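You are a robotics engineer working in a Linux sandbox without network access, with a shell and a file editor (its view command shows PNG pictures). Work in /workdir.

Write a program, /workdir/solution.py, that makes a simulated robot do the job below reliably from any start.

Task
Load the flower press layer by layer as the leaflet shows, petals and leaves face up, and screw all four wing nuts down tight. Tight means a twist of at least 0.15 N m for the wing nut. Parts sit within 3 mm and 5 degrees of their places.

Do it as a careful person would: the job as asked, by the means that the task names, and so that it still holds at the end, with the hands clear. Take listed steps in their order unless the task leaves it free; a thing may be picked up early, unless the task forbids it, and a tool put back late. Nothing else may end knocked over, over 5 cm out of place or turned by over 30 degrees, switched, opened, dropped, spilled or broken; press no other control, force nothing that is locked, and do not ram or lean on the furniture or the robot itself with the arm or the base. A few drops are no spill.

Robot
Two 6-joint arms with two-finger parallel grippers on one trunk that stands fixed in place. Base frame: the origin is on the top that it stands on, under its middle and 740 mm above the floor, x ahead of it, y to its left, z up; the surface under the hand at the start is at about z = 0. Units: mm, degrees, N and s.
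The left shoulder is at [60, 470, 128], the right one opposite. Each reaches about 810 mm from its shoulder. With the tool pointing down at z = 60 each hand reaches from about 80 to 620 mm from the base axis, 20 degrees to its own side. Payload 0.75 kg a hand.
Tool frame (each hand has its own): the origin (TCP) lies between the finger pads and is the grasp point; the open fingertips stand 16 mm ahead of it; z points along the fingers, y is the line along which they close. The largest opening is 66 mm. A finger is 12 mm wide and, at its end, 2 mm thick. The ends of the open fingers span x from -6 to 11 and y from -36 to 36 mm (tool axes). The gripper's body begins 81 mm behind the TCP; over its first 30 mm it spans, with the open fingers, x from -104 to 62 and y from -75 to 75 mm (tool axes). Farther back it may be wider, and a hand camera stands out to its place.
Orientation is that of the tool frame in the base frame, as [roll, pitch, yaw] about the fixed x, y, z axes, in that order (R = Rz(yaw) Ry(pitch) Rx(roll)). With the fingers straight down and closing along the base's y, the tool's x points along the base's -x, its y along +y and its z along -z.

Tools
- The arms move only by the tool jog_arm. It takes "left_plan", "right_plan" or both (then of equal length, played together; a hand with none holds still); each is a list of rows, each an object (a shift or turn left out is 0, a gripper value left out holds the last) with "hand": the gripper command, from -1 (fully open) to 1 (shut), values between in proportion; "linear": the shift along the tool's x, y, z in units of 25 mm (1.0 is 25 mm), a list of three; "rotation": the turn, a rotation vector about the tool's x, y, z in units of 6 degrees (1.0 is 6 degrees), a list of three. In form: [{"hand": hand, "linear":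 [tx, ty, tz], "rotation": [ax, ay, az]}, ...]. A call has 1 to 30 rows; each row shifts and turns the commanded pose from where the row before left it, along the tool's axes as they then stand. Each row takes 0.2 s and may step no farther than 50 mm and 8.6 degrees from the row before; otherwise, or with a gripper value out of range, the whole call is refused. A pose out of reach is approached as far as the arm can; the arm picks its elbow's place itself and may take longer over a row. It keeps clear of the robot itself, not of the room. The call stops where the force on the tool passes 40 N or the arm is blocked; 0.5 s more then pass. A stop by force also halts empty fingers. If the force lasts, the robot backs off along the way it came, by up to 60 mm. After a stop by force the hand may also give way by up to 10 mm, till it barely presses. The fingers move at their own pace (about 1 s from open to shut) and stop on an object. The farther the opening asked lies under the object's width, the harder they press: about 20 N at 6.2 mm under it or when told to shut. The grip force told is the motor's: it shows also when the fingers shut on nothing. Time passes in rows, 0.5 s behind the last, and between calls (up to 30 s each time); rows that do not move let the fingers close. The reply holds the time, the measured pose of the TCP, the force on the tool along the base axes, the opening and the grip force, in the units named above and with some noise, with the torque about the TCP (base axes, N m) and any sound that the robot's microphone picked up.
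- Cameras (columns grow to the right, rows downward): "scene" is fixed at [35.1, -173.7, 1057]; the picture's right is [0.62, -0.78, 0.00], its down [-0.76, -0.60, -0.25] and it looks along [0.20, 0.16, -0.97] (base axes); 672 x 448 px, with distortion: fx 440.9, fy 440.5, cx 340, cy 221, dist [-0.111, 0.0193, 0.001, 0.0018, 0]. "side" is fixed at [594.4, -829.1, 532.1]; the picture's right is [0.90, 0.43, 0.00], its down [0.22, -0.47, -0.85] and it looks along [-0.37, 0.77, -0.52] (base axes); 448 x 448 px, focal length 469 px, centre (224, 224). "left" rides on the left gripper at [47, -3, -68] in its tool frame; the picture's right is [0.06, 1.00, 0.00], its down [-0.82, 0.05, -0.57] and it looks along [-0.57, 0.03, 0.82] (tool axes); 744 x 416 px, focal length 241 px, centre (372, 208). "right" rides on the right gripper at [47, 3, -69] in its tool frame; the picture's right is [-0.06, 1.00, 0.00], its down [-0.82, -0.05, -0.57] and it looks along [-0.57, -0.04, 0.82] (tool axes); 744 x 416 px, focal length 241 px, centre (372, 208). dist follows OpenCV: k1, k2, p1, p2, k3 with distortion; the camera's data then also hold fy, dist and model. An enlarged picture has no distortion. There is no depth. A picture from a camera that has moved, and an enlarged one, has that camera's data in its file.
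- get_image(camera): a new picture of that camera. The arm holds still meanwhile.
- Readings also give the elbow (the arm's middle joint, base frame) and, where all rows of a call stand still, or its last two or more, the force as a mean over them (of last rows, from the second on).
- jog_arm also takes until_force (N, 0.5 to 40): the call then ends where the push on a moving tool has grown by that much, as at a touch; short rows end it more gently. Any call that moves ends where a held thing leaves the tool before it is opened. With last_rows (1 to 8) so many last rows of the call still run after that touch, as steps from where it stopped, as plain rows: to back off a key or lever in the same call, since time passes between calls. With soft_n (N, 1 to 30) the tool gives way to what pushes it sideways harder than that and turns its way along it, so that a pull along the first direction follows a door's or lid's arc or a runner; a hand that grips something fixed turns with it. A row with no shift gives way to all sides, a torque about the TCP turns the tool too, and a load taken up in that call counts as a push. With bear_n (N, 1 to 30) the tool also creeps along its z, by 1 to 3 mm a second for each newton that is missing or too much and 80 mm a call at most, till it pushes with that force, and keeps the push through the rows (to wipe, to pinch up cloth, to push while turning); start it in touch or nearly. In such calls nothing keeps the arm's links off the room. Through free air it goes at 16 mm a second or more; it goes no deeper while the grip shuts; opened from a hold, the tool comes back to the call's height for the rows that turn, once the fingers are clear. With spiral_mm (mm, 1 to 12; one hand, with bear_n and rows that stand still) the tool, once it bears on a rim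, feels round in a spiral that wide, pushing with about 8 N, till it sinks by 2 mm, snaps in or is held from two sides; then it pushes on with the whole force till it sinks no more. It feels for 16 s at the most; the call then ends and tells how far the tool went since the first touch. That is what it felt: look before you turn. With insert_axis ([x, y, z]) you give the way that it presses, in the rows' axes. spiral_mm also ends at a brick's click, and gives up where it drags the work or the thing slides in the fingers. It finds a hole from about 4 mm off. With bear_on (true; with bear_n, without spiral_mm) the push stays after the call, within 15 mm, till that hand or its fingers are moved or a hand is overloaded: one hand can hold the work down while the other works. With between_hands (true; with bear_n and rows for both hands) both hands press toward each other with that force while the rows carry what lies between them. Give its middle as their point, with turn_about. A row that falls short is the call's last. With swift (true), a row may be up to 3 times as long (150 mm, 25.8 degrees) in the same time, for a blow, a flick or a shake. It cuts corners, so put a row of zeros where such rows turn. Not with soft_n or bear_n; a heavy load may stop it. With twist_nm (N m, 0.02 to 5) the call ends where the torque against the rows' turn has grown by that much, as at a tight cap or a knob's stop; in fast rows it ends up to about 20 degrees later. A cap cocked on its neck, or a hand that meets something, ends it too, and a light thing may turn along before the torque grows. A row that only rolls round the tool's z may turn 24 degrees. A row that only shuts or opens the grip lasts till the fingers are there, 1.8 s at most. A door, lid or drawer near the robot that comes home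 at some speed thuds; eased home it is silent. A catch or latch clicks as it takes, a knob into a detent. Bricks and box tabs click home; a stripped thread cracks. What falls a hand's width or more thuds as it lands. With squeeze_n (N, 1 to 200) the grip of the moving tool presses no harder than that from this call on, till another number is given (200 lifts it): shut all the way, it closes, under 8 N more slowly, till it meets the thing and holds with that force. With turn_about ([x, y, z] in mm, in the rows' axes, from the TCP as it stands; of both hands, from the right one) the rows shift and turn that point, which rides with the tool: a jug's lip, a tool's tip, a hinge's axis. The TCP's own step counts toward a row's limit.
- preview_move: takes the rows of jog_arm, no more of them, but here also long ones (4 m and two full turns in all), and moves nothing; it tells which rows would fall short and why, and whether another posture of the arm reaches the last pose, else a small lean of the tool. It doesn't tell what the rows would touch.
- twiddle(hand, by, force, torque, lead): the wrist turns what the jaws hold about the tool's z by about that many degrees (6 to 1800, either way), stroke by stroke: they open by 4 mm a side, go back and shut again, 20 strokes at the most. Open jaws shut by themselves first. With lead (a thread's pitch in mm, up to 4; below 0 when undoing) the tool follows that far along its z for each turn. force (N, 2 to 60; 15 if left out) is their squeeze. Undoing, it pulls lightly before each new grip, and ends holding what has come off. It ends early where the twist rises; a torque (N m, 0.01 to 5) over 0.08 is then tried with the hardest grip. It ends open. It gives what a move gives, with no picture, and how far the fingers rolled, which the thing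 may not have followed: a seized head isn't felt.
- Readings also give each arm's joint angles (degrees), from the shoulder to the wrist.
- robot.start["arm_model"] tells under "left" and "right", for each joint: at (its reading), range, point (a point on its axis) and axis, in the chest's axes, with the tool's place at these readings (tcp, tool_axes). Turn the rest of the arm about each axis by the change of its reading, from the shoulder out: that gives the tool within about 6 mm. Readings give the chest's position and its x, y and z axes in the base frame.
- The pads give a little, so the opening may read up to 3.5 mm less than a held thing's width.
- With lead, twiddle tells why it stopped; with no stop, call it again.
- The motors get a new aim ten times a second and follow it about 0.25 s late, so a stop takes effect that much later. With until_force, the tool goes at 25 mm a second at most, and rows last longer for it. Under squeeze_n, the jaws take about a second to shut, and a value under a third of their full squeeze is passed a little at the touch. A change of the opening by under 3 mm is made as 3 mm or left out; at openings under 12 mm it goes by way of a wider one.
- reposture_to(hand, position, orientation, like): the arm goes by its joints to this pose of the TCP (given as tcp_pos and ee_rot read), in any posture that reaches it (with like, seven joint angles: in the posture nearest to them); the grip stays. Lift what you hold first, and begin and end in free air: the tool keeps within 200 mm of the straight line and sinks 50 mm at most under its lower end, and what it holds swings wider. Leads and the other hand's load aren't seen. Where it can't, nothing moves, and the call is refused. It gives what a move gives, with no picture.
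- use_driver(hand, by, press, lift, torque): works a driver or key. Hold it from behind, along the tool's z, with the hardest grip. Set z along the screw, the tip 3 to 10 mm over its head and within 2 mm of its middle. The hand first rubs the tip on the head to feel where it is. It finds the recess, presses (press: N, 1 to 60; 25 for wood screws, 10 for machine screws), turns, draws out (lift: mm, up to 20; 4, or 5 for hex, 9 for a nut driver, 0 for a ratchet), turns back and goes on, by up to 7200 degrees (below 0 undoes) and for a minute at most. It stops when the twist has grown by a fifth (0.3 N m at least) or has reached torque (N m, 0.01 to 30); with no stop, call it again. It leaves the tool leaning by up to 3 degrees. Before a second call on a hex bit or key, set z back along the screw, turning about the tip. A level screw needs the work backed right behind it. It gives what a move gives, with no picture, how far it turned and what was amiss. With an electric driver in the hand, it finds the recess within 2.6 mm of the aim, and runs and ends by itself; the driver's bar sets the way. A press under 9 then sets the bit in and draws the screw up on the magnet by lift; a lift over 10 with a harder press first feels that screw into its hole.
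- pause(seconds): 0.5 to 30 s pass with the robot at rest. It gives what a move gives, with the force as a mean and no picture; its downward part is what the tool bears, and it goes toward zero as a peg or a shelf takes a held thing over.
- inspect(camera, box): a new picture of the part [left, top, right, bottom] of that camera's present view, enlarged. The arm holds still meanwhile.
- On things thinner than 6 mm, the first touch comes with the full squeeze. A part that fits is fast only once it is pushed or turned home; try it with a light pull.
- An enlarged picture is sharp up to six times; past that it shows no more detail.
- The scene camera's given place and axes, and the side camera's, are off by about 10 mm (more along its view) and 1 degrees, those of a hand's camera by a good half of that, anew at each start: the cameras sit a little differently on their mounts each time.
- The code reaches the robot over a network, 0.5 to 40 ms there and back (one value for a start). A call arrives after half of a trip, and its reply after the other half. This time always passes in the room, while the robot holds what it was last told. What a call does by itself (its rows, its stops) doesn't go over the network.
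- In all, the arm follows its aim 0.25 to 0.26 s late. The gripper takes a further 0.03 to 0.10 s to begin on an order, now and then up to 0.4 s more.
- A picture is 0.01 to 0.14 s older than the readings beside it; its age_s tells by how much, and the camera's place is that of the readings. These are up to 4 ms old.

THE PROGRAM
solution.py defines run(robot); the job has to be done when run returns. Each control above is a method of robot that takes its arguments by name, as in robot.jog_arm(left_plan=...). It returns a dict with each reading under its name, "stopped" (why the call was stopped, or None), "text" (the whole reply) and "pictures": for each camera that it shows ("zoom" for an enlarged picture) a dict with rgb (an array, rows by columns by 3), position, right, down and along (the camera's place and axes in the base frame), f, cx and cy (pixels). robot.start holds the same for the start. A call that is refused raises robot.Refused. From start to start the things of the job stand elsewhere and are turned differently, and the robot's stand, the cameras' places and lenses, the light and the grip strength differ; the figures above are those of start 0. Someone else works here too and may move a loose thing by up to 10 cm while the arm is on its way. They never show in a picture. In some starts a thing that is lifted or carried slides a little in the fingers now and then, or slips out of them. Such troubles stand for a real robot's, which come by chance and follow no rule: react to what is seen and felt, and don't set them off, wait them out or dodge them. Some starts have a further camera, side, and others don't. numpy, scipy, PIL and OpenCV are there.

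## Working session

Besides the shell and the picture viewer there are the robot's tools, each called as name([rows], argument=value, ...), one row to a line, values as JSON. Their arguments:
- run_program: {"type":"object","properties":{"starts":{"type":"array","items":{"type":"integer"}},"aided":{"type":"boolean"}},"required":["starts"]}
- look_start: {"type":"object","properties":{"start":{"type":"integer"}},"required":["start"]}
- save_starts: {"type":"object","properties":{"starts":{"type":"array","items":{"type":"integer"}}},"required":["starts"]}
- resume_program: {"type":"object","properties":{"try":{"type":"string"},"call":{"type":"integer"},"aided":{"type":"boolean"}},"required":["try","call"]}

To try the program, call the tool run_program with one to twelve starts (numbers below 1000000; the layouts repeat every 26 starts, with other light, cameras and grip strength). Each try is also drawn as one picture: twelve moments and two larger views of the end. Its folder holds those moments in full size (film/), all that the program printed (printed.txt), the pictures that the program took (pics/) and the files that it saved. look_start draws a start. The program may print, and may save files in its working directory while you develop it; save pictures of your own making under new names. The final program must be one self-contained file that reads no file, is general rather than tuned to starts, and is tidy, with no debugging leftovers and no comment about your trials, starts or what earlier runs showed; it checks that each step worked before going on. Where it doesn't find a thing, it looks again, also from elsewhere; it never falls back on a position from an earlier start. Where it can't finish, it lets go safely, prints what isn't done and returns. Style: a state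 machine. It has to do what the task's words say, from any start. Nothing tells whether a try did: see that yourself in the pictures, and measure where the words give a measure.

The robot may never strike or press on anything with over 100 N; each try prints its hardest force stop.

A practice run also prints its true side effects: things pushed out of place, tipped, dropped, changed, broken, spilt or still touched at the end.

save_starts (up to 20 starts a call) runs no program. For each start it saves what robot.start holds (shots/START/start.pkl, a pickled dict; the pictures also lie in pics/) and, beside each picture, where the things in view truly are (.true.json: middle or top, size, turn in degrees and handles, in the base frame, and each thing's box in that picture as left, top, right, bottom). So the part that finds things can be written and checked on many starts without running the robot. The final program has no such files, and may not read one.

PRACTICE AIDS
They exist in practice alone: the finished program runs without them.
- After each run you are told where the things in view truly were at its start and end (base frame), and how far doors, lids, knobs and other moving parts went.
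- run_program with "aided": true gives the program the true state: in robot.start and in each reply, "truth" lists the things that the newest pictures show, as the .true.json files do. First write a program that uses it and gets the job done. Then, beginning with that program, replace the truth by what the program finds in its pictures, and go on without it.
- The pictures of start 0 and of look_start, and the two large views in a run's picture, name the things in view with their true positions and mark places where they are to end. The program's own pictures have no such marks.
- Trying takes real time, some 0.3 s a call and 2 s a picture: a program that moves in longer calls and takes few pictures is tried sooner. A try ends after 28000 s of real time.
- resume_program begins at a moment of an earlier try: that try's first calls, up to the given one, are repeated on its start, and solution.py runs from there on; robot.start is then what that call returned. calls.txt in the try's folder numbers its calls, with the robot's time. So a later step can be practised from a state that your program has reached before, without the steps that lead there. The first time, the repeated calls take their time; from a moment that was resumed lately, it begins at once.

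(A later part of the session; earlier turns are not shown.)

```bash
cd /workdir; cat src/c_shot.py src/d_kin.py
```

```text
# ---------------------------------------------------------------------------
# Fitting a shape to the edges in a picture
# ---------------------------------------------------------------------------
class Shot:
    """A picture of a hand camera, with the joint readings at which it was taken."""

    def __init__(self, picture, joints, camera):
        self.rgb = np.asarray(picture["rgb"])
        self.focal = picture["f"]
        self.middle = np.array([picture["cx"], picture["cy"]]) - 0.5
        self.joints, self.camera = joints, camera
        self.colours = np.log(cv2.GaussianBlur(self.rgb.astype(np.float32), (0, 0), 0.8) + 12)
        self.clear = np.zeros(self.rgb.shape[:2], np.uint8)
        self.clear[3:-3, 3:-3] = 1

    def pixels(self, points):
        """Where points, given in the camera's frame, show."""
        return points[:, :2] / np.maximum(points[:, 2:], 1) * self.focal + self.middle

    def silhouette(self, shape, pose, margin=0):
        mask = np.zeros_like(self.clear)
        view = inverse(self.camera) @ pose
        for solid in shape.solids:
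            hull = cv2.convexHull(np.rint(self.pixels(carry(view, solid.corners))).astype(np.int32))
            cv2.fillConvexPoly(mask, hull, 1)
            if margin:
                cv2.polylines(mask, [hull], True, 1, 2 * int(margin) + 1)
        return mask

    def cover(self, shape, pose, margin):
        """Leaves out what a thing in the foreground hides."""
        self.clear &= 1 - self.silhouette(shape, pose, 2 + margin * self.focal / 100)

    def sample(self, pixels, image=None):
        return cv2.remap(self.colours if image is None else image, pixels.astype(np.float32), None,
                         cv2.INTER_LINEAR, borderMode=cv2.BORDER_REPLICATE)

    def top_view(self, corner, size, cell, z):
        """The colours on a level grid, and which of its cells are in plain view."""
        cells = np.indices(size).reshape(2, -1).T
        points = carry(inverse(self.camera), at_height(corner + cells * cell, z))
        return self.sample(self.pixels(points).reshape(*size, 2)), self.shows(points).reshape(size)

    def shows(self, points):
        """Tells which points, given in the camera's frame, are in plain view."""
        size = self.clear.shape
        pixels = np.rint(np.clip(self.pixels(points), 0, (size[1] - 1, size[0] - 1))).astype(int)
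        return (points[:, 2] > 10) & (self.clear[pixels[:, 1], pixels[:, 0]] > 0)


class Edges:
    """Points along the visible edges of a shape in a given view (its pose in
    the camera's frame), and how strong an edge the picture has across each."""

    def __init__(self, shot, shape, view, reach, warm):
        self.shot = shot
        eye = inverse(view)[:3, 3]
        loops = [solid.corners[cv2.convexHull(shot.pixels(carry(view, solid.corners)).astype(np.float32),
                                              returnPoints=False)[:, 0]] for solid in shape.solids]
        outer = sum(map(len, loops))
        loops += [rim for rim in shape.rims if eye[2] > rim[0, 2]]
        first, last = np.vstack(loops), np.vstack([np.roll(loop, -1, axis=0) for loop in loops])
        spans = shot.pixels(carry(view, last)) - shot.pixels(carry(view, first))
        lengths = np.linalg.norm(spans, axis=1) + 1e-9
        ends = np.cumsum(np.minimum(lengths, 2000))
        along = np.arange(1, ends[-1], max(4, ends[-1] / 700))
        piece = np.searchsorted(ends, along)
        part = (ends[piece] - along) / np.minimum(lengths, 2000)[piece]
        points = last[piece] + (first - last)[piece] * part[:, None]
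        seen = shot.shows(carry(view, points))
        seen[seen] = ~shape.hides(eye, points[seen], -0.25)
        if warm:
            seen &= piece < outer
        self.points, self.loops = points[seen], np.repeat(np.arange(len(loops)), list(map(len, loops)))[piece[seen]]
        tangents = (spans / lengths[:, None])[piece[seen]]
        self.normals = np.c_[tangents[:, 1], -tangents[:, 0]]
        self.start = shot.pixels(carry(view, self.points))
        if len(self.points) < 12:
            return
        self.step = max(0.5, reach / 40)
        self.offsets = np.arange(-reach, reach + 1e-6, self.step)
        across = self.start[:, None] + self.normals[:, None] * self.offsets[:, None]
        colours = sum(shot.sample(across + tangents[:, None] * k) for k in (-1.5, 0, 1.5)) / 3
        slope = np.gradient(colours, axis=1) / min(self.step, 1.5)
        strength = np.maximum(slope[..., 1] - slope[..., 0], 0) * 2 if warm else np.linalg.norm(slope, axis=2)
        self.strength = strength / (strength + 0.06)
        before, here, after = strength[:, :-2], strength[:, 1:-1], strength[:, 2:]
        self.peaks = np.where((here >= before) & (here > after) & (here > 0.012), self.strength[:, 1:-1], 0)
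        self.places = self.offsets[1:-1] + self.step / 2 * np.clip(
            (before - after) / np.minimum(before - 2 * here + after, -1e-9), -1, 1)

    def slopes(self, view):
        """How far each point moves across its edge for a twist of the shape."""
        points = carry(view, self.points)
        depth = points[:, 2:]
        pull = np.c_[self.normals / depth, -(self.normals * points[:, :2]).sum(1, keepdims=True) / depth ** 2]
        pull = self.shot.focal * pull @ view[:3, :3]
        return np.c_[pull, np.cross(self.points, pull)]

    def misses(self, view, doubt):
        """The way from each point to the likeliest edge, and that edge's strength."""
        moved = ((self.shot.pixels(carry(view, self.points)) - self.start) * self.normals).sum(1)
        ways = self.places - moved[:, None]
        likely = self.peaks * np.exp(-0.5 * (ways / doubt) ** 2)
        best = np.arange(len(ways)), likely.argmax(1)
        return ways[best], np.where(likely[best] > 1e-6, self.peaks[best], 0)

    def search(self, view, twists, blur):
        """The twist, out of many, that lays the points on the strongest edges."""
        size = 2 * int(blur / self.step) + 1
        strength = cv2.blur(cv2.dilate(self.peaks, np.ones((1, size))), (size, 1))
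        index = np.rint((twists @ self.slopes(view).T - self.offsets[1]) / self.step).astype(int)
        return twists[strength[np.arange(len(strength)), np.clip(index, 0, strength.shape[1] - 1)].mean(1).argmax()]


class Fit:
    """A shape's pose in a picture. The guess may be off by a slack (mm) along
    the table and by a slack_yaw about the vertical; beyond that, its doubt
    (mm along and across the table, degrees of tilt and of yaw) holds it. The
    score is the share of the edges found, in the direction where it is least."""

    def __init__(self, shot, shape, guess, slack=3.0, slack_yaw=3.0, doubt=(3, 1, 0.5, 3), warm=False):
        self.shot, self.score, self.count = shot, 0.0, 0
        self.view = self.guess = inverse(shot.camera) @ guess
        scale = shot.focal / max(self.view[2, 3], 30)
        size = np.linalg.norm(shape.corners[:, :2], axis=1).max()
        to_own = np.kron(np.eye(2), guess[:3, :3].T)
        spread = np.array(doubt)[[0, 0, 1, 2, 2, 3]] * [1, 1, 1, DEG, DEG, DEG]
        self.prior = to_own @ np.diag(spread ** -2.0) @ to_own.T
        if slack:
            swing = slack_yaw * DEG * size
            edges = Edges(shot, shape, self.view, (1.4 * slack + swing + 1) * scale, warm)
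            if len(edges.points) < 12:
                return
            pitch = max(slack / 8, 0.7 / scale)
            steps = np.arange(-slack, slack + pitch / 2, pitch)
            yaws = np.linspace(-slack_yaw, slack_yaw, 2 * min(int(swing / pitch), 6) + 1) if swing > pitch else [0]
            twists = np.array(list(itertools.product(steps, steps, [0], [0], [0], np.multiply(yaws, DEG)))) @ to_own.T
            self.view = self.guess = self.view @ from_twist(edges.search(self.view, twists, 0.6 * pitch * scale))
            self.refine(shape, max(3, (pitch + 0.4 * doubt[1] + 0.5 * spread[3] * size) * scale), warm)
        for width in (max(3, 0.7 * scale), 2):
            self.refine(shape, width, False)

    def refine(self, shape, width, warm):
        edges = Edges(self.shot, shape, self.view, 2.5 * width + 1, warm)
        self.score, self.count = 0.0, len(edges.points)
        if self.count < 12:
            return
        for doubt in np.geomspace(width, max(1, width / 4), 6):
            ways, strength = edges.misses(self.view, doubt)
            slopes = edges.slopes(self.view)
            weights = strength / (1 + (ways / doubt) ** 2) ** 2 / (3 * doubt ** 2)
            self.information = slopes.T @ (slopes * weights[:, None])
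            pull = slopes.T @ (weights * ways) + self.prior @ to_twist(inverse(self.view) @ self.guess)
            self.view = self.view @ from_twist(np.linalg.solve(self.information + self.prior, pull))
        ways, strength = edges.misses(self.view, 1.5)
        near = max(1.2, 0.25 * self.shot.focal / self.view[2, 3])
        self.hits = (abs(ways) < near) & (strength > 0.25)
        weights = (edges.normals @ circle(1, 16)[:8].T) ** 2
        self.score, self.edges = (self.hits @ weights / (weights.sum(0) + 1)).min(), edges

    def share(self, loops):
        """The share of the edges found on some of the shape's solids."""
        return self.hits[np.isin(self.edges.loops, loops)].sum() / (np.isin(self.edges.loops, loops).sum() + 1)

    @property
    def pose(self):
        return self.shot.camera @ self.view


# ---------------------------------------------------------------------------
# The arms' kinematics, and their calibration on the press base and the fingers
# ---------------------------------------------------------------------------
SHOULDERS = {"left": np.array([60, 470, 128.1]), "right": np.array([60, -470, 128.1])}
SENSES = {"left": np.array([-1, 1, 1, -1, 1, -1]), "right": np.ones(6)}
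JOINT_AXES = (2, 1, 1, 0, 1, 0)
LINKS = (np.eye(4), shift(60, 0, 300) @ turn(1, -90), shift(300), np.eye(4), np.eye(4), shift(199.8) @ turn(1, 90))
JOINT_LOW = np.array([-170, -60, 30, -130, 14, -166])
JOINT_HIGH = np.array([170, 66, 170, 130, 122, 166])


def forward(side, joints):
    """The tool's pose, and the twist (base frame) that a degree of each joint gives."""
    pose = shift(*SHOULDERS[side])
    axes, points = np.empty((6, 3)), np.empty((6, 3))
    for k, (axis, sense, link) in enumerate(zip(JOINT_AXES, SENSES[side], LINKS)):
        axes[k], points[k] = pose[:3, axis] * sense * DEG, pose[:3, 3]
        pose = pose @ turn(axis, joints[k] * sense) @ link
    return pose, np.hstack([np.cross(points, axes), axes]).T


def backward(side, tool):
    """The joint angles for a tool pose, with the elbow up; None if it is too far."""
    wrist = tool[:3, 3] - 199.8 * tool[:3, 2] - SHOULDERS[side]
    upper, fore, far = np.hypot(60, 300), 300, np.linalg.norm(wrist)
    if not 50 < far < upper + fore:
        return None
    offset = np.arctan2(60, 300) / DEG
    waist = np.arctan2(wrist[1], wrist[0]) / DEG
    lift = np.arccos((upper ** 2 + far ** 2 - fore ** 2) / (2 * upper * far)) + np.arcsin(wrist[2] / far)
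    shoulder = 90 - lift / DEG - offset
    elbow = np.arccos((far ** 2 - upper ** 2 - fore ** 2) / (2 * upper * fore)) / DEG + offset
    rest = (turn(1, 90 - shoulder - elbow) @ turn(2, -waist) @ tool @ turn(1, -90))[:3, :3]
    roll = np.arctan2(rest[1, 0], -rest[2, 0]) / DEG
    pitch = np.arccos(np.clip(rest[0, 0], -1, 1)) / DEG
    twist = np.arctan2(rest[0, 1], rest[0, 2]) / DEG
    return np.array([waist, shoulder, elbow, roll, pitch, twist]) * SENSES[side]


class Body:
    """How an arm truly stands for its joint readings. The errors are those of
    the joints' zeros (6), of their sag (6), of the camera's mount (6) and of
    the arm's foot (3)."""

    SPREAD = np.r_[2, 2, 2, 5, 5, 5, 0.01, 0.4, 0.4, 0.6, 0.6, 0.01, 5, 5, 5, [0.6 * DEG] * 3, 1.5, 1.5, 1]

    def __init__(self, side, given_mount):
        self.side, self.given_mount = side, given_mount
        self.errors = np.zeros(21)

    @property
    def mount(self):
        return self.given_mount @ from_twist(self.errors[12:18])

    def levers(self, joints):
        tool, twists = forward(self.side, joints)
        weight = carry(tool, [0, 0, -100])
        return -(twists[2] + np.cross(twists[3:].T, weight)[:, 2]) / DEG / 500

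    def true_joints(self, joints):
        return joints + self.errors[:6] + self.errors[6:12] * self.levers(joints)

    def tool(self, joints):
        return shift(*self.errors[18:]) @ forward(self.side, self.true_joints(joints))[0]

    def joints(self, tool):
        """The readings at which the tool truly has this pose; None if it is too far."""
        true = backward(self.side, shift(*-self.errors[18:]) @ tool)
        if true is None:
            return None
        return 2 * true - self.errors[:6] - self.true_joints(true - self.errors[:6])

    def camera_slopes(self, joints):
        """The camera's pose, and its twist (base frame) for each of the errors."""
        twists = forward(self.side, self.true_joints(joints))[1]
        camera = self.tool(joints) @ self.mount
        return camera, np.hstack([twists, twists * self.levers(joints), adjoint(camera), np.eye(6)[:, :3]])


class Calibration:
    """Finds both arms' errors from views of the fingers and of the base."""

    SHAKE = np.diag([0.25] * 3 + [0.08 * DEG] * 3) ** 2

    def __init__(self, bodies):
        self.bodies = bodies
        self.places = []
        self.views = []

    def new_place(self, pose):
        """The base stands somewhere new."""
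        self.places.append(level(pose[0, 3], pose[1, 3], 0, yaw_of(pose)))

    def add(self, body, fit, of_base):
        there = adjoint(inverse(fit.view))
        noise = there @ self.SHAKE @ there.T * (1 if of_base else 0.2)
        weight = np.linalg.solve(np.eye(6) + fit.information @ noise, fit.information)
        self.views.append((body, fit.shot.joints, fit.view, weight, len(self.places) - 1 if of_base else None))
        self.solve()

    def solve(self):
        size = 21 * len(self.bodies)
        stiffness = np.r_[np.tile(Body.SPREAD, len(self.bodies)) ** -2.0, np.full(3 * len(self.places), 1e-6)]
        for scale in (1e4, 300, 30, 15):
            normal = np.diag(stiffness)
            pull = -stiffness * np.concatenate([body.errors for body in self.bodies] + [np.zeros(3)] * len(self.places))
            self.misfits = []
            for body, joints, view, weight, place in self.views:
                slopes = np.zeros((6, len(stiffness)))
                own = slopes[:, 21 * self.bodies.index(body):][:, :21]
                if place is None:
                    miss = to_twist(body.mount @ view)
                    own[:, 12:18] = -adjoint(body.mount)
                else:
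                    camera, twists = body.camera_slopes(joints)
                    miss = to_twist(inverse(self.places[place]) @ camera @ view)
                    own[:] = -adjoint(inverse(self.places[place])) @ twists
                    slopes[[0, 1, 5], size + 3 * place + np.arange(3)] = 1
                self.misfits.append(miss @ weight @ miss)
                weighted = slopes.T @ weight / (1 + self.misfits[-1] / scale)
                normal += weighted @ slopes
                pull += weighted @ miss
            step = np.linalg.solve(normal, pull)
            for body, change in zip(self.bodies, step[:size].reshape(-1, 21)):
                body.errors += change
            for place, (x, y, yaw) in enumerate(step[size:].reshape(-1, 3)):
                self.places[place] = self.places[place] @ level(x, y, 0, yaw / DEG)
        self.covariance = np.linalg.inv(normal)
```

```bash
cd /workdir; cat src/e_arm.py src/f_find.py dev/h.py
```

```text
# ---------------------------------------------------------------------------
# Moving an arm and looking with its camera
# ---------------------------------------------------------------------------
class Trouble(Exception):
    """A step did not work."""


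def camera_of(picture):
    pose = shift(*picture["position"])
    pose[:3, :3] = Rotation.from_matrix(np.c_[picture["right"], picture["down"], picture["along"]]).as_matrix()
    return pose


def eased(count):
    """Shares of a way, row by row, that begin and end gently."""
    share = np.arange(1, count + 1) / count
    return share ** 2 * (3 - 2 * share)


class Arm:
    """One arm. Its aim is the joint angles last commanded. The joints trail the
    aim by a lag, which is steady as long as the tool keeps going down; so every
    exact move comes from above."""

    APPROACH = (0.6, 1, 1, 0.65, 0.35, 0.15, 0.04, 0, 0)
    USUAL_LAG = np.array([0, 0.5, 0, 0, 0.2, 0])

    def __init__(self, robot, side):
        self.robot, self.side = robot, side
        self.opening = OPEN
        self.lag = self.USUAL_LAG
        self.read(robot.start)
        self.aim, self.aim_known = self.joints - self.lag, False
        picture = robot.get_image(camera=side)["pictures"][side]
        self.body = Body(side, inverse(forward(side, self.joints)[0]) @ camera_of(picture))
        self.lens = picture["f"], np.array([picture["cx"], picture["cy"]]), np.flip(picture["rgb"].shape[:2])

    def read(self, reply):
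        told = shift(*reply[self.side + "_tcp_pos"])
        told[:3, :3] = Rotation.from_euler("xyz", reply[self.side + "_ee_rot"], degrees=True).as_matrix()
        self.joints = backward(self.side, told)
        if self.joints is None:
            self.joints = np.delete(reply[self.side + "_joint angles"], 2)
        self.gap = reply[self.side + "_finger_gap"]
        self.force = np.array(reply[self.side + "_wrist_force"])
        self.torque = np.array(reply[self.side + "_torque"])

    @property
    def tool(self):
        return self.body.tool(self.joints)

    @property
    def goal(self):
        return self.body.tool(self.aim + self.lag)

    def solve(self, tool, bend=0):
        """The readings for a tool pose; None where the arm cannot take it with
        so many degrees of elbow to spare."""
        joints = self.body.joints(tool)
        if joints is None or (joints < JOINT_LOW + [0, 0, bend, 0, 0, 0]).any() or (joints > JOINT_HIGH).any():
            return None
        return joints

    def need(self, tool):
        joints = self.solve(tool)
        if joints is None:
            raise Trouble(f"the {self.side} arm cannot reach {np.rint(tool[:3, 3])}")
        return joints

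    def send(self, aims, **options):
        """Plays joint aims, a row for each. Returns why the arm stopped short, or None."""
        rows = []
        for aim in aims:
            whole = to_twist(inverse(forward(self.side, self.aim)[0]) @ forward(self.side, aim)[0])
            only_roll = abs(aim - self.aim)[:5].max() < 1e-9
            count = 1 + int(max(np.linalg.norm(whole[:3]) / 46, np.linalg.norm(whole[3:]) / DEG / (23 if only_roll else 8.2)))
            for joints in np.linspace(self.aim, aim, count + 1)[1:]:
                step = to_twist(inverse(forward(self.side, self.aim)[0]) @ forward(self.side, joints)[0])
                rows.append({"hand": float(1 - 2 * self.opening / OPEN), "linear": (step[:3] / 25).round(6).tolist(),
                             "rotation": (step[3:] / DEG / 6).round(6).tolist()})
                self.aim = joints
        for first in range(0, len(rows), 30):
            reply = self.robot.jog_arm(**{self.side + "_plan": rows[first:first + 30]}, **options)
            self.read(reply)
            if reply["stopped"] or abs(self.joints - self.aim).max() > 6:
                self.aim, self.aim_known = self.joints, False
                return reply["stopped"] or "the arm fell short"
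        return None

    def play(self, aims):
        stopped = self.send(aims)
        if stopped:
            raise Trouble(stopped)

    def renew_aim(self):
        """A stop leaves the commanded pose uncertain; in free air it is set anew."""
        if not self.aim_known:
            told = forward(self.side, self.aim)[0]
            try:
                self.read(self.robot.reposture_to(
                    hand=self.side, position=told[:3, 3].tolist(), like=np.insert(self.aim, 2, 0).tolist(),
                    orientation=Rotation.from_matrix(told[:3, :3]).as_euler("xyz", degrees=True).tolist()))
                self.aim_known = True
            except self.robot.Refused:
                pass

    def line(self, tool, pace):
        """Aims along a straight line to a tool pose, at about so many mm a row."""
        first = self.goal
        way, swing = tool[:3, 3] - first[:3, 3], to_twist(inverse(first) @ tool) * [0, 0, 0, 1, 1, 1]
        count = 3 + int(max(np.linalg.norm(way) / pace, np.linalg.norm(swing) / DEG / 5))
        aims = []
        for share in eased(count):
            joints = self.body.joints(shift(*way * share) @ first @ from_twist(swing * share))
            if joints is None or joints[2] < JOINT_LOW[2] - 8:
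                break
            aims.append(joints - self.lag)
        return aims or [self.aim]

    def rise(self, height, pace=25):
        """Lifts the tool straight up to a height, or as far as the arm allows."""
        if self.tool[2, 3] < height - 15:
            self.play(self.line(shift(z=height + 8 - self.goal[2, 3]) @ self.goal, pace))
        self.renew_aim()

    def swing(self, joints, rest=0):
        """Goes by the joints, which bows the way upward and outward."""
        target = joints - self.lag
        poses = [forward(self.side, aim)[0] for aim in np.linspace(self.aim, target, 7)]
        steps = np.array([to_twist(inverse(a) @ b) for a, b in zip(poses, poses[1:])])
        count = 3 + int(6 * max(np.linalg.norm(steps[:, :3], axis=1).max() / 30,
                                np.linalg.norm(steps[:, 3:], axis=1).max() / DEG / 5.4))
        legs = 1 + count // 28
        for end in np.linspace(self.aim, target, legs + 1)[1:]:
            aims = self.aim + np.outer(eased(min(28, count // legs + 2 * (legs > 1))), end - self.aim)
            self.play(list(aims) + [end] * (rest if np.allclose(end, target) else 0))

    def travel(self, tool, height):
        """Goes to a tool pose, over all things lower than a height, and comes to rest."""
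        joints = self.need(tool)
        self.rise(height)
        self.lag = self.USUAL_LAG
        above = self.body.joints(shift(z=max(0, height + 8 - tool[2, 3])) @ tool)
        if above is None or above[2] < JOINT_LOW[2] - 8:
            above = joints - [0, (height + 8 - tool[2, 3]) / 9, 0, 0, 0, 0]
        if abs(above - joints).max() > 0.5:
            self.swing(above)
        self.swing(joints, rest=2)

    def settle(self, tool, tolerance=0.7, tries=6):
        """Comes down to a tool pose again and again, learning the lag, till it is there."""
        joints = self.need(tool)
        above = self.solve(shift(z=32) @ tool)
        lift = np.zeros(6) if above is None else above - joints
        lift[1] = min(lift[1], -2.5)
        for attempt in range(tries):
            self.play([joints - self.lag + lift * share for share in self.APPROACH])
            lag, miss = self.joints - self.aim, self.tool[:3, 3] - tool[:3, 3]
            if np.hypot(*miss[:2]) < tolerance and abs(miss[2]) < 3:
                break
            self.lag = self.lag + (lag - self.lag) * (0.5 if attempt else 0.8)
        self.lag = lag

    def lower(self, tool, pace=9, **options):
        """Goes on down to a tool pose. Returns why it stopped short, or None."""
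        aims = self.line(tool, pace)
        return self.send(aims + aims[-1:], **options)

    def grip(self, opening, **options):
        self.opening = opening
        return self.send([self.aim], **options)

    def shoot(self, points=None, box=None):
        """A picture: the whole view, a box of it, or the part around some points."""
        focal, middle, size = self.lens
        if points is not None:
            seen = carry(inverse(self.tool @ self.body.mount), points)
            pixels = np.clip(seen[:, :2] / np.maximum(seen[:, 2:], 20) * focal + middle, 0, size)
            half = np.clip(max(np.ptp(pixels, axis=0) / size), 1 / 6, 1) * size / 2
            centre = np.clip((pixels.min(0) + pixels.max(0)) / 2, half, size - half)
            box = np.r_[centre - half, centre + half] if half[0] < 0.45 * size[0] else None
        if box is None:
            picture = self.robot.get_image(camera=self.side)["pictures"][self.side]
        else:
            picture = self.robot.inspect(camera=self.side, box=[float(v) for v in box])["pictures"]["zoom"]
        shot = Shot(picture, self.joints, self.tool @ self.body.mount)
        shot.cover(fingers(self.gap, True), self.tool, 1)
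        return shot

    def viewpoint(self, point, yaw, lean, distance):
        """The tool pose that has a point in the middle of the camera's free field."""
        tool = pointing_down(yaw, lean)
        return shift(*(point - carry(tool @ self.body.mount, np.array([0, -0.45, 0.893]) * distance))) @ tool


# ---------------------------------------------------------------------------
# Finding things in a picture
# ---------------------------------------------------------------------------
def outline_points(outline, pitch):
    """Points along a convex outline about the origin, with their outward normals."""
    outline = outline[np.argsort(np.arctan2(outline[:, 1], outline[:, 0]))]
    points, normals = [], []
    for first, last in zip(outline, np.roll(outline, -1, axis=0)):
        length = np.linalg.norm(last - first)
        count = max(1, round(length / pitch))
        points += [first + (last - first) * (k + 0.5) / count for k in range(count)]
        normals += [np.arctan2(first[0] - last[0], last[1] - first[1]) / DEG] * count
    return np.array(points), np.array(normals)


def hunt(shot, outline, z, blur, warm, count):
    """The likeliest level poses of an outline at a height, anywhere in a picture.
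    With warm, only edges count that are warmer in colour on their inside."""
    cell, size, border, step = 2.5, 320, 36, 5
    rays = shot.camera[:3, :3] @ np.r_[(np.flip(shot.clear.shape) / 2 - shot.middle) / shot.focal, 1]
    corner = (shot.camera[:3, 3] + rays * (z - shot.camera[2, 3]) / min(rays[2], -0.3))[:2] - size * cell / 2
    colours, seen = shot.top_view(corner, (size, size), cell, z)
    seen = cv2.erode(seen.astype(np.float32), np.ones((3, 3)))
    slopes = np.gradient(cv2.GaussianBlur(colours, (0, 0), 0.6), axis=(0, 1))
    if warm:
        slopes = [slope[..., 1:2] - slope[..., :1] for slope in slopes]
    width = 2 * round(blur / cell) + 1
    edges = []
    for c, s in circle(1, 360 // step).astype(np.float32):
        across, along = c * slopes[0] + s * slopes[1], c * slopes[1] - s * slopes[0]
        strength = np.maximum(across[..., 0], 0) if warm else np.linalg.norm(across, axis=2)
        strength = np.maximum(strength - 1.5 * np.linalg.norm(along, axis=2), 0) * seen
        strength = cv2.dilate(strength / (strength + 0.04), np.ones((width, width)))
        edges.append(cv2.blur(strength, (width, width)) * seen)
    points, normals = outline_points(outline, 9)
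    inner = size - 2 * border
    yaws = np.arange(0, 180, step)
    scores = np.zeros((len(yaws), inner, inner), np.float32)
    for score, yaw in zip(scores, yaws):
        cells = np.rint(points @ turn(2, yaw)[:2, :2].T / cell).astype(int) + border
        for (i, j), normal in zip(cells, normals):
            score += edges[round((normal + yaw) / step) % len(edges)][i:i + inner, j:j + inner]
    best, poses = scores.max(0) / len(points), []
    while len(poses) < count and best.max() > 0.25:
        i, j = np.unravel_index(best.argmax(), best.shape)
        poses.append(level(*(corner + (np.array([i, j]) + border) * cell), 0, yaws[scores[:, i, j].argmax()]))
        cv2.circle(best, (int(j), int(i)), round(40 / cell), 0, -1)
    return poses


def fit_base_roughly(shot, guess):
    """Fits the bare base in a picture whose camera may be off by several degrees."""
    best = None
    for z, x in itertools.product((0, -14, 14), (0, -8, 8)):
        fit = Fit(shot, BASE, guess @ shift(x, 0, z), 10, 5, (20, 10, 4, 8), warm=True)
        fit = Fit(shot, BASE, fit.pose, 4, 2, (20, 10, 4, 8))
        fit.score = fit.score and min(fit.score, fit.share(range(2, 6)) + 0.1)
        if best is None or fit.score > best.score:
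            best = fit
        if best.score > 0.85:
            break
    return best
import pickle,os,sys,time,glob
np.set_printoptions(precision=2,suppress=True,linewidth=200)
def D(t): return t*[1,1,1,1/DEG,1/DEG,1/DEG]
class Proxy:
    """counts calls, keeps newest truth"""
    def __init__(s,r,n=0): s.r=r; s.n=n; s.start=r.start; s.Refused=r.Refused; s.truth=r.start.get('truth'); s.t=r.start.get('t',0); s.last=None
    def __getattr__(s,k):
        f=getattr(s.r,k)
        def g(**a):
            s.n+=1; x=f(**a); s.t=x.get('t',s.t); s.last=x
            with open('log.txt','a') as o:
                sd='left' if ('left_plan' in a or a.get('hand')=='left' or a.get('camera')=='left') else 'right'
                extra=[l for l in x['text'].split('\n') if not l.startswith(('t:','left_','right_','chest','left joints','right joints','stops so far'))]
                print(s.n,k,s.t,sd,len(a.get(sd+'_plan',[])),{u:v for u,v in a.items() if not u.endswith('plan') and u not in('box','like','orientation','position','camera')},*[x.get(sd+u,'') for u in('_tcp_pos','_joint angles','_wrist_force','_torque','_finger_gap','_grip_force')],*(extra if k not in('inspect','get_image') else []),file=o)
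            if x.get('truth') is not None and x.get('pictures'): s.truth=x['truth']
            if x.get('stopped') and 'held thing' not in x['stopped']: print(f'   [{s.n}] {k} stopped:',x['stopped'][:150])
            if x.get('sound') or 'ound' in x['text'].replace('round','').replace('found',''): print(f'   [{s.n}] sound:',[l for l in x['text'].split('\n') if 'ound' in l])
            return x
        return g
def _named(): return {id(v):k for k,v in globals().items() if isinstance(v,Shape) or (isinstance(v,type) and v.__module__==Shape.__module__)}
def dump(obj,path):
    N=_named()
    class P(pickle.Pickler):
        def persistent_id(s,o):
            if isinstance(o,Proxy): return 'ROBOT'
            return N.get(id(o))
    with open(path,'wb') as f: P(f,4).dump(obj)
def load(path,robot=None):
    class U(pickle.Unpickler):
        def persistent_load(s,k): return robot if k=='ROBOT' else globals()[k]
    return U(open(path,'rb')).load()
def overlay(fit,text=''):
    im=np.ascontiguousarray(fit.shot.rgb[...,::-1]).copy()
    if fit.count>=12:
        for p,o in zip(fit.shot.pixels(carry(fit.view,fit.edges.points)),fit.hits): cv2.circle(im,tuple(np.round(p*16).astype(int)),14,(0,255,0) if o else (0,0,255),-1,cv2.LINE_AA,4)
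    cv2.putText(im,f'{text} s={fit.score:.2f} n={fit.count}',(3,410),0,.6,(255,0,255),2)
    return im
def P6(T): return '(%.1f %.1f %.1f y%.1f t%.1f)'%(*T[:3,3],yaw_of(T),tilt_of(T))
def keep(robot,fit,text):
    os.makedirs('ov',exist_ok=True); cv2.imwrite(f'ov/{robot.n:04d}_{text}.jpg',overlay(fit,text))
    print(f'  [{robot.n}] {text} s={fit.score:.2f} n={fit.count} {P6(fit.pose)}')
def true_of(robot,name,pose):
    c=[t for t in robot.truth or [] if name in t['name']]
    if not c: return None
    t=min(c,key=lambda t:np.hypot(*(np.array(t['centre'][:2])-pose[:2,3])))
    return {k:v for k,v in t.items() if k not in('box','size')}
```

```bash
cd /workdir; for f in p0 p1 p2 p3 c2; do echo "#### $f"; cat dev/$f.py; done
```

```text
#### p0
def restore(robot):
    d=pickle.load(open('/workdir/runs/016_start9/data.pkl','rb'))
    arms={s:Arm(robot,s) for s in('left','right')}
    for h,a in arms.items(): a.body.errors=d['bodies'][h]['errors']; a.body.given_mount=d['bodies'][h]['given_mount']
    return arms,d['place']
def loaded(h):
    if h<=BASE_TOP+.1: return BASE
    return Shape(BASE.solids,[(PLANK,BASE_TOP)],[prism(SHEET*[1.01,1.03],BASE_TOP,h)])
def spot(robot,a,shape,pose,slack,text,doubt=(4,3,1,4),yaw=4,cover=None,margin=12):
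    pts=carry(pose,shape.corners); pts=np.vstack([pts+[x,y,0] for x in(-margin,margin) for y in(-margin,margin)])
    s=a.shoot(pts)
    if cover: s.cover(*cover,2)
    f=Fit(s,shape,pose,slack,yaw,doubt); keep(robot,f,text); return f
def flat(T,z): return level(T[0,3],T[1,3],z,yaw_of(T))

def pinch(point,yaw,lean,depth): return shift(*point)@pointing_down(yaw,lean)@shift(-4,0,depth-FINGERTIP)
#### p1
def restore(robot):
    d=pickle.load(open('/workdir/runs/016_start9/data.pkl','rb'))
    arms={s:Arm(robot,s) for s in('left','right')}
    for h,a in arms.items(): a.body.errors=d['bodies'][h]['errors']; a.body.given_mount=d['bodies'][h]['given_mount']
    return arms,d['place']
def loaded(h):
    if h<=BASE_TOP+.1: return BASE
    return Shape(BASE.solids,[(PLANK,BASE_TOP)],[prism(SHEET*[1.01,1.03],BASE_TOP,h)])
def spot(robot,a,shape,pose,slack,text,doubt=(4,3,1,4),yaw=4,cover=None,margin=12):
    pts=carry(pose,shape.corners); pts=np.vstack([pts+[x,y,0] for x in(-margin,margin) for y in(-margin,margin)])
    s=a.shoot(pts)
    if cover: s.cover(*cover,2)
    f=Fit(s,shape,pose,slack,yaw,doubt); keep(robot,f,text); return f
def flat(T,z): return level(T[0,3],T[1,3],z,yaw_of(T))

def pinch(point,yaw,lean,depth): return shift(*point)@pointing_down(yaw,lean)@shift(-4,0,depth-FINGERTIP)
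def run(robot):
    robot=Proxy(robot,71); arms,B=restore(robot); a=arms['left']
    S=[(3,237,100,7),(2,398,215,7),(3,224,189,8),(2,372,393,10),(3,211,278,10),(2,411,125,10),(3,198,367,7),(5,385,304,8)]
    h=BASE_TOP; lean=-22
    def over(z): return flat(B,z)@pinch((0,0,0),0,lean,3.5)
    print(a.solve(over(90)),a.solve(over(25)))
    a.travel(over(100),130)
    for k,(t,x,y,yaw) in enumerate(S):
        f=spot(robot,a,loaded(h),B,4,'base',(3,2,.7,2),2); B=f.pose
        sh=sheet(t); P=level(x,y,16,yaw+(0 if x<300 else 180)); G=pinch((0,0,t/2),0,lean,3.5)
        if a.solve(P@G) is None: P=P@turn(2,180)
        print(a.solve(P@G))
        a.travel(shift(z=60)@P@G,125)
        f=spot(robot,a,sh,P,10,'high'); P=flat(f.pose,f.pose[2,3])
        for i in range(4):
            a.settle(shift(z=16)@P@G,1.0); f=spot(robot,a,sh,P,2,'low',(2,2,1,2),2); P=flat(f.pose,f.pose[2,3])
            e=carry(inverse(P),a.tool[:3,3])-G[:3,3]; print('   off',e)
            if abs(e[1])<1.2: break
        a.lower(P@G); print('   at',carry(inverse(P),a.tool[:3,3])-G[:3,3])
        a.grip(0,squeeze_n=5); print('   gap',a.gap)
        H=inverse(a.tool)@P
        a.travel(over(STUD_TOP+28),120)
        for i in range(3):
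            f=spot(robot,a,sh,a.tool@H,3,'held',(2,1.5,2,2),2); H=inverse(a.tool)@f.pose; print('   H',D(to_twist(G@H)))
            goal=flat(B,B[2,3]+STUD_TOP+8)
            e=D(to_twist(inverse(goal)@f.pose)); print('   miss',e)
            if i and abs(e[0])+abs(e[1])+.6*abs(e[5])<1.3: break
            a.settle(goal@inverse(H),.6)
        a.lower(goal@shift(z=-18)@inverse(H)); print('   in',D(to_twist(inverse(goal)@a.tool@H)),a.force)
        f=spot(robot,a,sh,a.tool@H,3,'in',(2,1.5,2,2),2); print('   H',D(to_twist(G@inverse(a.tool)@f.pose)))
        tip=carry(inverse(H),[[-1,0,FINGERTIP],[8.8,0,FINGERTIP]])[:,2].min()
        a.lower(goal@shift(z=-(STUD_TOP+8)+h+max(0,-tip)+1.5)@inverse(H)); print('   down',D(to_twist(inverse(goal)@a.tool@H))+[0,0,STUD_TOP+8-h,0,0,0],'tip',tip,a.force)
        a.grip(66); a.rise(110); a.travel(over(100),100)
        f=spot(robot,a,sh,B@shift(z=h),3,'laid',(2,1,1,2),2); print('   rel',D(to_twist(inverse(B@shift(z=h))@f.pose)),robot.t); h+=t
        dump(dict(arms=arms,B=B,h=h),f'state_{robot.n}.pkl')
    a.travel(shift(290,520,260)@pointing_down(0),200); dump(dict(arms=arms,B=B,h=h),f'state_{robot.n}.pkl'); print(robot.n)
#### p2

def run(robot):
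    robot=Proxy(robot,300); st=load('/workdir/runs/018_start9/state_300.pkl',robot); arms,B,h=st['arms'],st['B'],st['h']; a=arms['right']
    lean=-12; G=pinch((0,0,27),90,lean,7)
    for k in (0,180):
        print(k,a.solve(flat(B,81)@turn(2,k)@G))
    B=min((B@turn(2,k) for k in(0,180) if a.solve(flat(B,81)@turn(2,k)@G) is not None),key=lambda B:a.solve(flat(B,81)@G)[1])
    a.travel(flat(B,95)@G,140)
    f=spot(robot,a,loaded(h),B,6,'base',(3,2,.7,2),2); B=f.pose
    f=spot(robot,a,loaded(h),B,2,'base',(3,2,.7,2),2); B=f.pose
    P=level(456,-251,0,-74)
    P=min((P@turn(2,k) for k in(0,180) if a.solve(P@turn(2,k)@G) is not None),key=lambda P:abs(a.solve(P@G)[5])); print(a.solve(P@G))
    a.travel(shift(z=70)@P@G,125)
    f=spot(robot,a,BOARD,P,10,'high'); P=flat(f.pose,f.pose[2,3])
    for i in range(4):
        a.settle(shift(z=24)@P@G,1.0); f=spot(robot,a,BOARD,P,2,'low',(2,2,1,2),2); P=flat(f.pose,f.pose[2,3])
        e=carry(inverse(P),a.tool[:3,3])-G[:3,3]; print('   off',e)
        if np.hypot(*e[:2])<1.2: break
    a.lower(P@G); print('   at',carry(inverse(P),a.tool[:3,3])-G[:3,3])
    a.grip(0,squeeze_n=200); print('   gap',a.gap)
    H=inverse(a.tool)@P
    a.travel(flat(B,STUD_TOP+28)@G,135)
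    for i in range(4):
        f=spot(robot,a,BOARD,a.tool@H,3,'held',(2,1.5,2,2),2); H=inverse(a.tool)@f.pose; print('   H',D(to_twist(G@H)))
        goal=flat(B,B[2,3]+STUD_TOP+7)
        e=D(to_twist(inverse(goal)@f.pose)); print('   miss',e)
        if i and np.hypot(e[0],e[1])+1.2*abs(e[5])<.8: break
        a.settle(goal@inverse(H),.5)
    a.lower(goal@shift(z=-17)@inverse(H),4); print('   in',D(to_twist(inverse(goal)@a.tool@H)),a.force)
    f=spot(robot,a,BOARD,a.tool@H,3,'in',(2,1.5,2,2),2); print('   H',D(to_twist(G@inverse(a.tool)@f.pose)))
    a.lower(goal@shift(z=-(STUD_TOP+7)+h-2)@inverse(H),5); print('   down',D(to_twist(inverse(goal)@a.tool@H))+[0,0,STUD_TOP+7-h,0,0,0],a.force)
    a.grip(50); a.rise(130)
    f=spot(robot,a,BOARD,B@shift(z=h),3,'laid',(2,2,1,2),2); print('   rel',D(to_twist(inverse(B@shift(z=h))@f.pose)),robot.t,true_of(robot,'top',f.pose))
    dump(dict(arms=arms,B=B,h=h),f'state_{robot.n}.pkl')
    TOP=h+BOARD_THICKNESS
    for (x,y),su in zip([(96,-283),(418,23),(269,-362),(485,-392)],STUDS):
        S=carry(B,[*su,0]); best=None
        yaw=np.degrees(np.arctan2(y+470,x-60))
        G=pinch((0,0,4.5),0,0 if np.hypot(x-60,y+470)<540 else 18,3); P=level(x,y,0,yaw)
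        if x<120: P=level(x,y,0,180)
        a.grip(40); print(a.solve(P@G))
        a.travel(shift(z=60)@P@G,125)
        f=spot(robot,a,COLLAR,P,14,'high',(4,2,.5,.1),0,margin=25); P=level(*f.pose[:2,3],0,yaw_of(P))
        for i in range(4):
            a.settle(shift(z=18)@P@G,1.0); f=spot(robot,a,COLLAR,P,3,'low',(2,2,.5,.1),0); P=level(*f.pose[:3,3],yaw_of(P))
            e=carry(inverse(P),a.tool[:3,3])-G[:3,3]; print('   off',e)
            if np.hypot(*e[:2])<1.2: break
        a.lower(P@G); print('   at',carry(inverse(P),a.tool[:3,3])-G[:3,3],a.force)
        a.grip(0,squeeze_n=12); print('   gap',a.gap)
        H=inverse(a.tool)@P
        yaw=np.degrees(np.arctan2(S[1]+470,S[0]-60))
        a.travel(level(*S[:2],STUD_TOP+35,yaw)@G,125)
        f=spot(robot,a,COLLAR,a.tool@H,3,'held',(2,2,3,.1),0); H=inverse(a.tool)@f.pose; print('   H',D(to_twist(G@H)))
        ST=Shape([stud((0,0),TOP)],[(circle(4),TOP)])
        f=spot(robot,a,ST,level(*S,0),4,'stud',(2,1,.2,.1),0,cover=(COLLAR,a.tool@H),margin=20); print('   stud',f.pose[:3,3]-S); S=f.pose[:3,3]
        goal=level(*S[:2],S[2]+STUD_TOP+7,yaw)
        a.settle(goal@inverse(H),.7); print('   miss',D(to_twist(inverse(goal)@a.tool@H)))
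        a.shoot(box=[272,104,472,216])
        a.lower(goal@shift(z=TOP+2-STUD_TOP-7)@inverse(H),5); print('   down',D(to_twist(inverse(goal)@a.tool@H))+[0,0,STUD_TOP+7-TOP,0,0,0],a.force)
        a.grip(34); a.rise(110)
        f=spot(robot,a,Shape(COLLAR.solids,COLLAR.rims,[prism(circle(3.2),0,STUD_TOP-TOP)]),level(*S[:2],S[2]+TOP,0),3,'laid',(2,2,.5,.1),0); print('   rel',f.pose[:3,3]-S,robot.t,true_of(robot,'collar',f.pose))
        dump(dict(arms=arms,B=B,h=h),f'state_{robot.n}.pkl')
    a.travel(shift(250,-300,160)@pointing_down(0),140); dump(dict(arms=arms,B=B,h=h),f'state_{robot.n}.pkl'); print(robot.n)
#### p3
def lying(x,y,heading): return level(x,y,7.05,heading)@turn(2,90)@turn(0,90)
def heading_of(T): return np.degrees(np.arctan2(T[1,2],T[0,2]))
def press(h):
    TOP=h+12.5
    return Shape([prism(PLANK,h,TOP)]+[stud(p,TOP) for p in STUDS],[(PLANK,TOP)])
def run(robot):
    robot=Proxy(robot,339); st=load('/workdir/runs/020_start9/state_339.pkl',robot); arms,B,h=st['arms'],st['B'],st['h']-1; a=arms['right']
    TOP=h+12.5
    for (x,y),su in zip([(96,-283),(418,23),(269,-362),(485,-392)],STUDS):
        S=carry(B,[*su,0]); best=None
        yaw=np.degrees(np.arctan2(y+470,x-60))
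        G=pinch((0,0,4.5),0,0 if np.hypot(x-60,y+470)<540 else 20,3); P=level(x,y,0,yaw)
        if x<120: P=level(x,y,0,180)
        a.grip(40); print(a.solve(P@G))
        a.travel(shift(z=60)@P@G,125)
        f=spot(robot,a,COLLAR,P,14,'high',(4,2,.5,.1),0,margin=25); P=level(*f.pose[:2,3],0,yaw_of(P))
        for i in range(2):
            a.settle(shift(z=18)@P@G,1.0); print('   settled',a.tool[:3,3]-(P@G)[:3,3],a.joints,a.lag); f=spot(robot,a,COLLAR,P,3,'low',(2,2,.5,.1),0); print('   shot',a.tool[:3,3]-(P@G)[:3,3],a.joints); P=level(*f.pose[:3,3],yaw_of(P))
            e=carry(inverse(P),a.tool[:3,3])-G[:3,3]; print('   off',e)
            if np.hypot(*e[:2])<1.2: break
        a.lower(P@G); print('   at',carry(inverse(P),a.tool[:3,3])-G[:3,3],a.force)
        a.grip(0,squeeze_n=12); print('   gap',a.gap)
        H=inverse(a.tool)@P
        yaw=np.degrees(np.arctan2(S[1]+470,S[0]-60))
        a.travel(level(*S[:2],STUD_TOP+35,yaw)@G,125)
        f=spot(robot,a,COLLAR,a.tool@H,3,'held',(2,2,3,.1),0); H=inverse(a.tool)@f.pose; print('   H',D(to_twist(G@H)))
        f=spot(robot,a,press(h),B,3,'press',(2,1,.3,1),1,cover=(COLLAR,a.tool@H),margin=20); print('   stud',carry(f.pose,[*su,STUD_TOP])-S); S=carry(f.pose,[*su,STUD_TOP])-[0,0,STUD_TOP]
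        goal=level(*S[:2],S[2]+STUD_TOP+7,yaw)
        a.settle(goal@inverse(H),.7); print('   miss',D(to_twist(inverse(goal)@a.tool@H)))
        a.shoot(box=[272,104,472,216])
        a.lower(goal@shift(z=TOP+4-STUD_TOP-7)@inverse(H),5); print('   down',D(to_twist(inverse(goal)@a.tool@H))+[0,0,STUD_TOP+7-TOP,0,0,0],a.force)
        a.grip(34); a.rise(110)
        f=spot(robot,a,COLLAR,level(*S[:2],S[2]+TOP,0),3,'laid',(2,2,.5,.1),0); print('   rel',f.pose[:3,3]-S,robot.t,true_of(robot,'collar',f.pose))
        dump(dict(arms=arms,B=B,h=h),f'state_{robot.n}.pkl')
    # nut
    hd=-144; N=lying(229-9.5*np.cos(hd*DEG),-280-9.5*np.sin(hd*DEG),hd)
    def G(N,lean): return pinch(carry(N,[0,0,13.5]),heading_of(N),lean,3.5)
    a.grip(52); print(a.solve(G(N,-30)))
    a.travel(shift(z=60)@G(N,-30),125)
    f=spot(robot,a,NUT,N,12,'nut_high',(4,2,3,5),8,margin=25); N=f.pose
    a.settle(shift(z=20)@G(N,-30),1); f=spot(robot,a,NUT,N,3,'nut_low',(2,2,3,3),3); N=f.pose
    a.settle(shift(z=20)@G(N,-30),1)
    a.lower(G(N,-30)); print('   at',a.tool[:3,3]-G(N,-30)[:3,3],a.force); a.grip(0,squeeze_n=12); print('   gap',a.gap)
    H=inverse(a.tool)@N; a.rise(100)
    f=spot(robot,a,NUT,a.tool@H,3,'nut_held',(2,2,5,3),3); H=inverse(a.tool)@f.pose
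    dump(dict(arms=arms,B=B,h=h,H=H),f'state_{robot.n}.pkl')
    T=pinch((300,-330,20),25,40,3.5); low=carry(T@H,NUT.corners)[:,2].min(); T=shift(z=1-low)@T; print(tilt_of(T@H),a.solve(T))
    a.travel(shift(z=40)@T,100); a.settle(shift(z=15)@T,2); a.lower(T); print('   at',a.tool[:3,3]-T[:3,3],a.force); U=flat(a.tool@H,0)
    a.shoot(); a.grip(52); a.shoot(); a.rise(90)
    a.travel(pinch((*U[:2,3],60),25,-10,3),90)
    f=spot(robot,a,NUT,U,8,'nut_up',(4,2,.5,8),12,margin=20); print(true_of(robot,'nut',f.pose))
    dump(dict(arms=arms,B=B,h=h,U=f.pose),f'state_{robot.n}.pkl'); a.grip(52); dump(dict(arms=arms,B=B,h=h,U=f.pose),f'state_{robot.n}.pkl'); print(robot.n)
#### c2
def lying(x,y,heading,roll=0): return level(x,y,7.05,heading)@turn(2,90)@turn(0,90)@turn(2,roll)
def heading_of(T): return np.degrees(np.arctan2(T[1,2],T[0,2]))
def roll_of(T): return np.degrees(np.arcsin(T[2,0]))
def strain(q):
    if q is None: return 1e9
    lo=np.array([-170,-40,62,-60,38,-150]); hi=np.array([170,50,146,60,108,150])
    return np.maximum(np.maximum(lo-q,q-hi),0).sum()
def safe(T):
    P=carry(T,[(x,y,z) for x in(-104,62) for y in(-75,75) for z in(-81,-200)]+[(0,0,16)])
    return P[:,0].max()<530 and (np.hypot(P[:,0],P[:,1]).min()>90 and P[:,0].min()>40 or P[:,1].max()<-250 or P[:,1].min()>250)
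def best_view(a,pt,dist):
    C=[(strain(a.solve(T))*2+abs(lean-4)+abs(yaw)*.25+abs(d-dist)*.2,i,T) for i,(yaw,lean,d) in enumerate(itertools.product(range(-90,91,15),range(-20,41,6),(dist,dist-50))) for T in [a.viewpoint(np.array(pt),yaw,lean,d)] if safe(T) and T[2,3]>150]
    return min(C)[2]
def calibrate(robot,a,cal,out):
    for k in range(7):
        B=cal.places[0]; c=carry(B,[0,0,30]); best=None
        for yaw,lean,d in itertools.product(range(-180,180,30),(-10,5,20,35),(230,320,420)):
            T=a.viewpoint(c,yaw,lean,d); q=a.solve(T,8)
            if q is None or T[2,3]<130 or abs(q[3])>70 or q[2]>150 or q[4]<28 or not safe(T): continue
            if k==0: gain=-d-abs(yaw)*3-abs(lean-5)*3
            else:
                cam,J=a.body.camera_slopes(q); i=21*cal.bodies.index(a.body); Jf=np.zeros((6,len(cal.covariance))); Jf[:,i:i+21]=adjoint(inverse(B))@J; Jf[[0,1,5],-3+np.arange(3)]=-1
                N=np.diag([.3*d/230]*3+[.1*DEG*d/230]*3)**2; gain=np.linalg.slogdet(np.eye(6)+np.linalg.solve(N,Jf@cal.covariance@Jf.T))[1]
            if best is None or gain>best[0]: best=gain,T,(yaw,lean,d)
        if best is None: print('no view'); return
        a.travel(best[1],130); m=35 if k<2 else 12
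        s=a.shoot(carry(B,np.vstack([at_height(rectangle(75+m,41+m),0),at_height(STUDS,80)])))
        if k<2: f=Fit(s,BASE,B,30,8,(20,10,4,8),True); f=Fit(s,BASE,f.pose,4,2,(20,10,4,8))
        else: f=Fit(s,BASE,B,6,2,(6,4,1.5,2))
        f.side=a.side; out['base'].append(f)
        if f.score>.75: cal.add(a.body,f,True)
def run(robot):
    robot=Proxy(robot); allt={}
    def note():
        for t in robot.truth or []: allt[(t['name'],round(t['centre'][0]/8),round(t['centre'][1]/8))]=t
    note()
    arms={s:Arm(robot,s) for s in('left','right')}; cal=Calibration([a.body for a in arms.values()]); out={'survey':[],'finger':[],'base':[]}
    t=[x for x in allt.values() if x['name']=='press base'][0]; cal.new_place(level(*t['centre'][:2],0,t['yaw']))
    def park(a): a.travel(shift(290,(470 if a.side=='left' else -520),260)@pointing_down(0),200)
    park(arms['right'])
    for a in arms.values():
        a.grip(40); s=a.shoot(box=[272,104,472,216]); s.clear[3:-3,3:-3]=1
        f=Fit(s,fingers(a.gap),a.tool,10,0,(8,8,.6,.6)); f=Fit(s,fingers(a.gap),f.pose,2,0,(8,8,.6,.6)); out['finger'].append(f)
        if f.score>.8: cal.add(a.body,f,False)
        a.grip(66)
        pts=[(200,130),(400,130),(400,330),(200,330)] if a.side=='left' else [(110,-330),(280,-400),(450,-400),(450,-170),(280,-170),(110,-130),(250,50),(440,20)]
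        for p in pts:
            a.travel(best_view(a,(*p,0),400),200)
            s=a.shoot(box=[186,0,558,208]); s.side=a.side; out['survey'].append(s); note()
        if a.side=='right' or apart(cal.places[0],SHOULDERS['left'])<640: calibrate(robot,a,cal,out)
        if a.side=='left': park(a)
    print([round(float(f.score),2) for f in out['finger']+out['base']],np.round(cal.misfits))
    for f in out['finger']+out['base']: f.shot.colours=None; f.edges=None
    for s in out['survey']: s.colours=None
    a.grip(52)
    dump(dict(out,arms=arms,cal=cal,truth=list(allt.values())),f'data_{robot.n}.pkl')
    nuts=[]
    for t in allt.values():
        if t['name']=='wing nut':
            hd=t['yaw']-90; nuts.append(lying(t['centre'][0]-9.5*np.cos(hd*DEG),t['centre'][1]-9.5*np.sin(hd*DEG),hd))
    def G(N,lean,flip=0):
        T=pinch(carry(N,[0,0,14]),heading_of(N)+flip,lean,4); low=carry(T,[(-1,0,16),(8.8,0,16)])[:,2].min(); return shift(z=.8-low)@T
    big=[t['centre'] for t in allt.values() if t['name'] in('press base','top board')]
    trial=0
    for N in nuts:
        if min(apart(N,b) for b in big)<130 or not 270<apart(N,SHOULDERS['right'])<480: continue
        for sq,lean in [(3,0),(3,-30),(6,-30),(12,-30),(12,0),(20,0)]:
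            if trial>=8: break
            fl=min((0,180),key=lambda fl:strain(a.solve(G(N,lean,fl))))
            if strain(a.solve(G(N,lean,fl)))>10 or not safe(G(N,lean,fl)) or (lean and min(apart(carry(G(N,lean,fl),[-104,0,-81]),b) for b in big)<150): continue
            trial+=1
            try:
                a.travel(shift(z=60)@G(N,lean,fl),100)
                f=max((Fit(s,NUT,lying(*N[:2,3],heading_of(N),r),10,8,(4,2,3,5)) for s in [a.shoot(carry(N,np.array(list(itertools.product((-40,40),(-7,7),(-25,45))))))] for r in(-15,0,15)),key=lambda f:f.score); N=f.pose
                if f.score<.6: print('not seen',f.score); break
                a.settle(shift(z=20)@G(N,lean,fl),1); s=a.shoot(carry(N,NUT.corners)*1); f=Fit(s,NUT,N,3,3,(2,1,3,3)); N=f.pose
                a.lower(G(N,lean,fl)); at=a.tool[:3,3]-G(N,lean,fl)[:3,3]; a.grip(0,squeeze_n=sq)
                H=inverse(a.tool)@N; log=f'sq{sq} lean{lean} fl{fl} roll0 {roll_of(N):.0f} at{at.round(1)} gap{a.gap}'; t0=robot.t
                T=a.goal
                for dz in(12,22,10,22,10,0):
                    a.play(a.line(shift(z=dz)@T,6))
                    f=Fit(a.shoot(carry(a.tool@H,NUT.corners)),NUT,a.tool@H,3,3,(2,2,6,3)); H=inverse(a.tool)@f.pose
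                    log+=f' | {f.score:.1f} r{roll_of(f.pose):.0f} t{tilt_of(f.pose):.0f} z{carry(H,[0,0,14])[2]:.1f}'
                N=f.pose; print(log,'ok',round(robot.t-t0)); a.grip(52); a.rise(80)
            except Trouble as e:
                print(log,'LOST',str(e)[:50]); a.grip(52); a.rise(80); a.shoot(); t=true_of(robot,'nut',N)
                if t is None or t['tilt']<60: break
                hd=t['yaw']-90; N=lying(t['centre'][0]-9.5*np.cos(hd*DEG),t['centre'][1]-9.5*np.sin(hd*DEG),hd)
```

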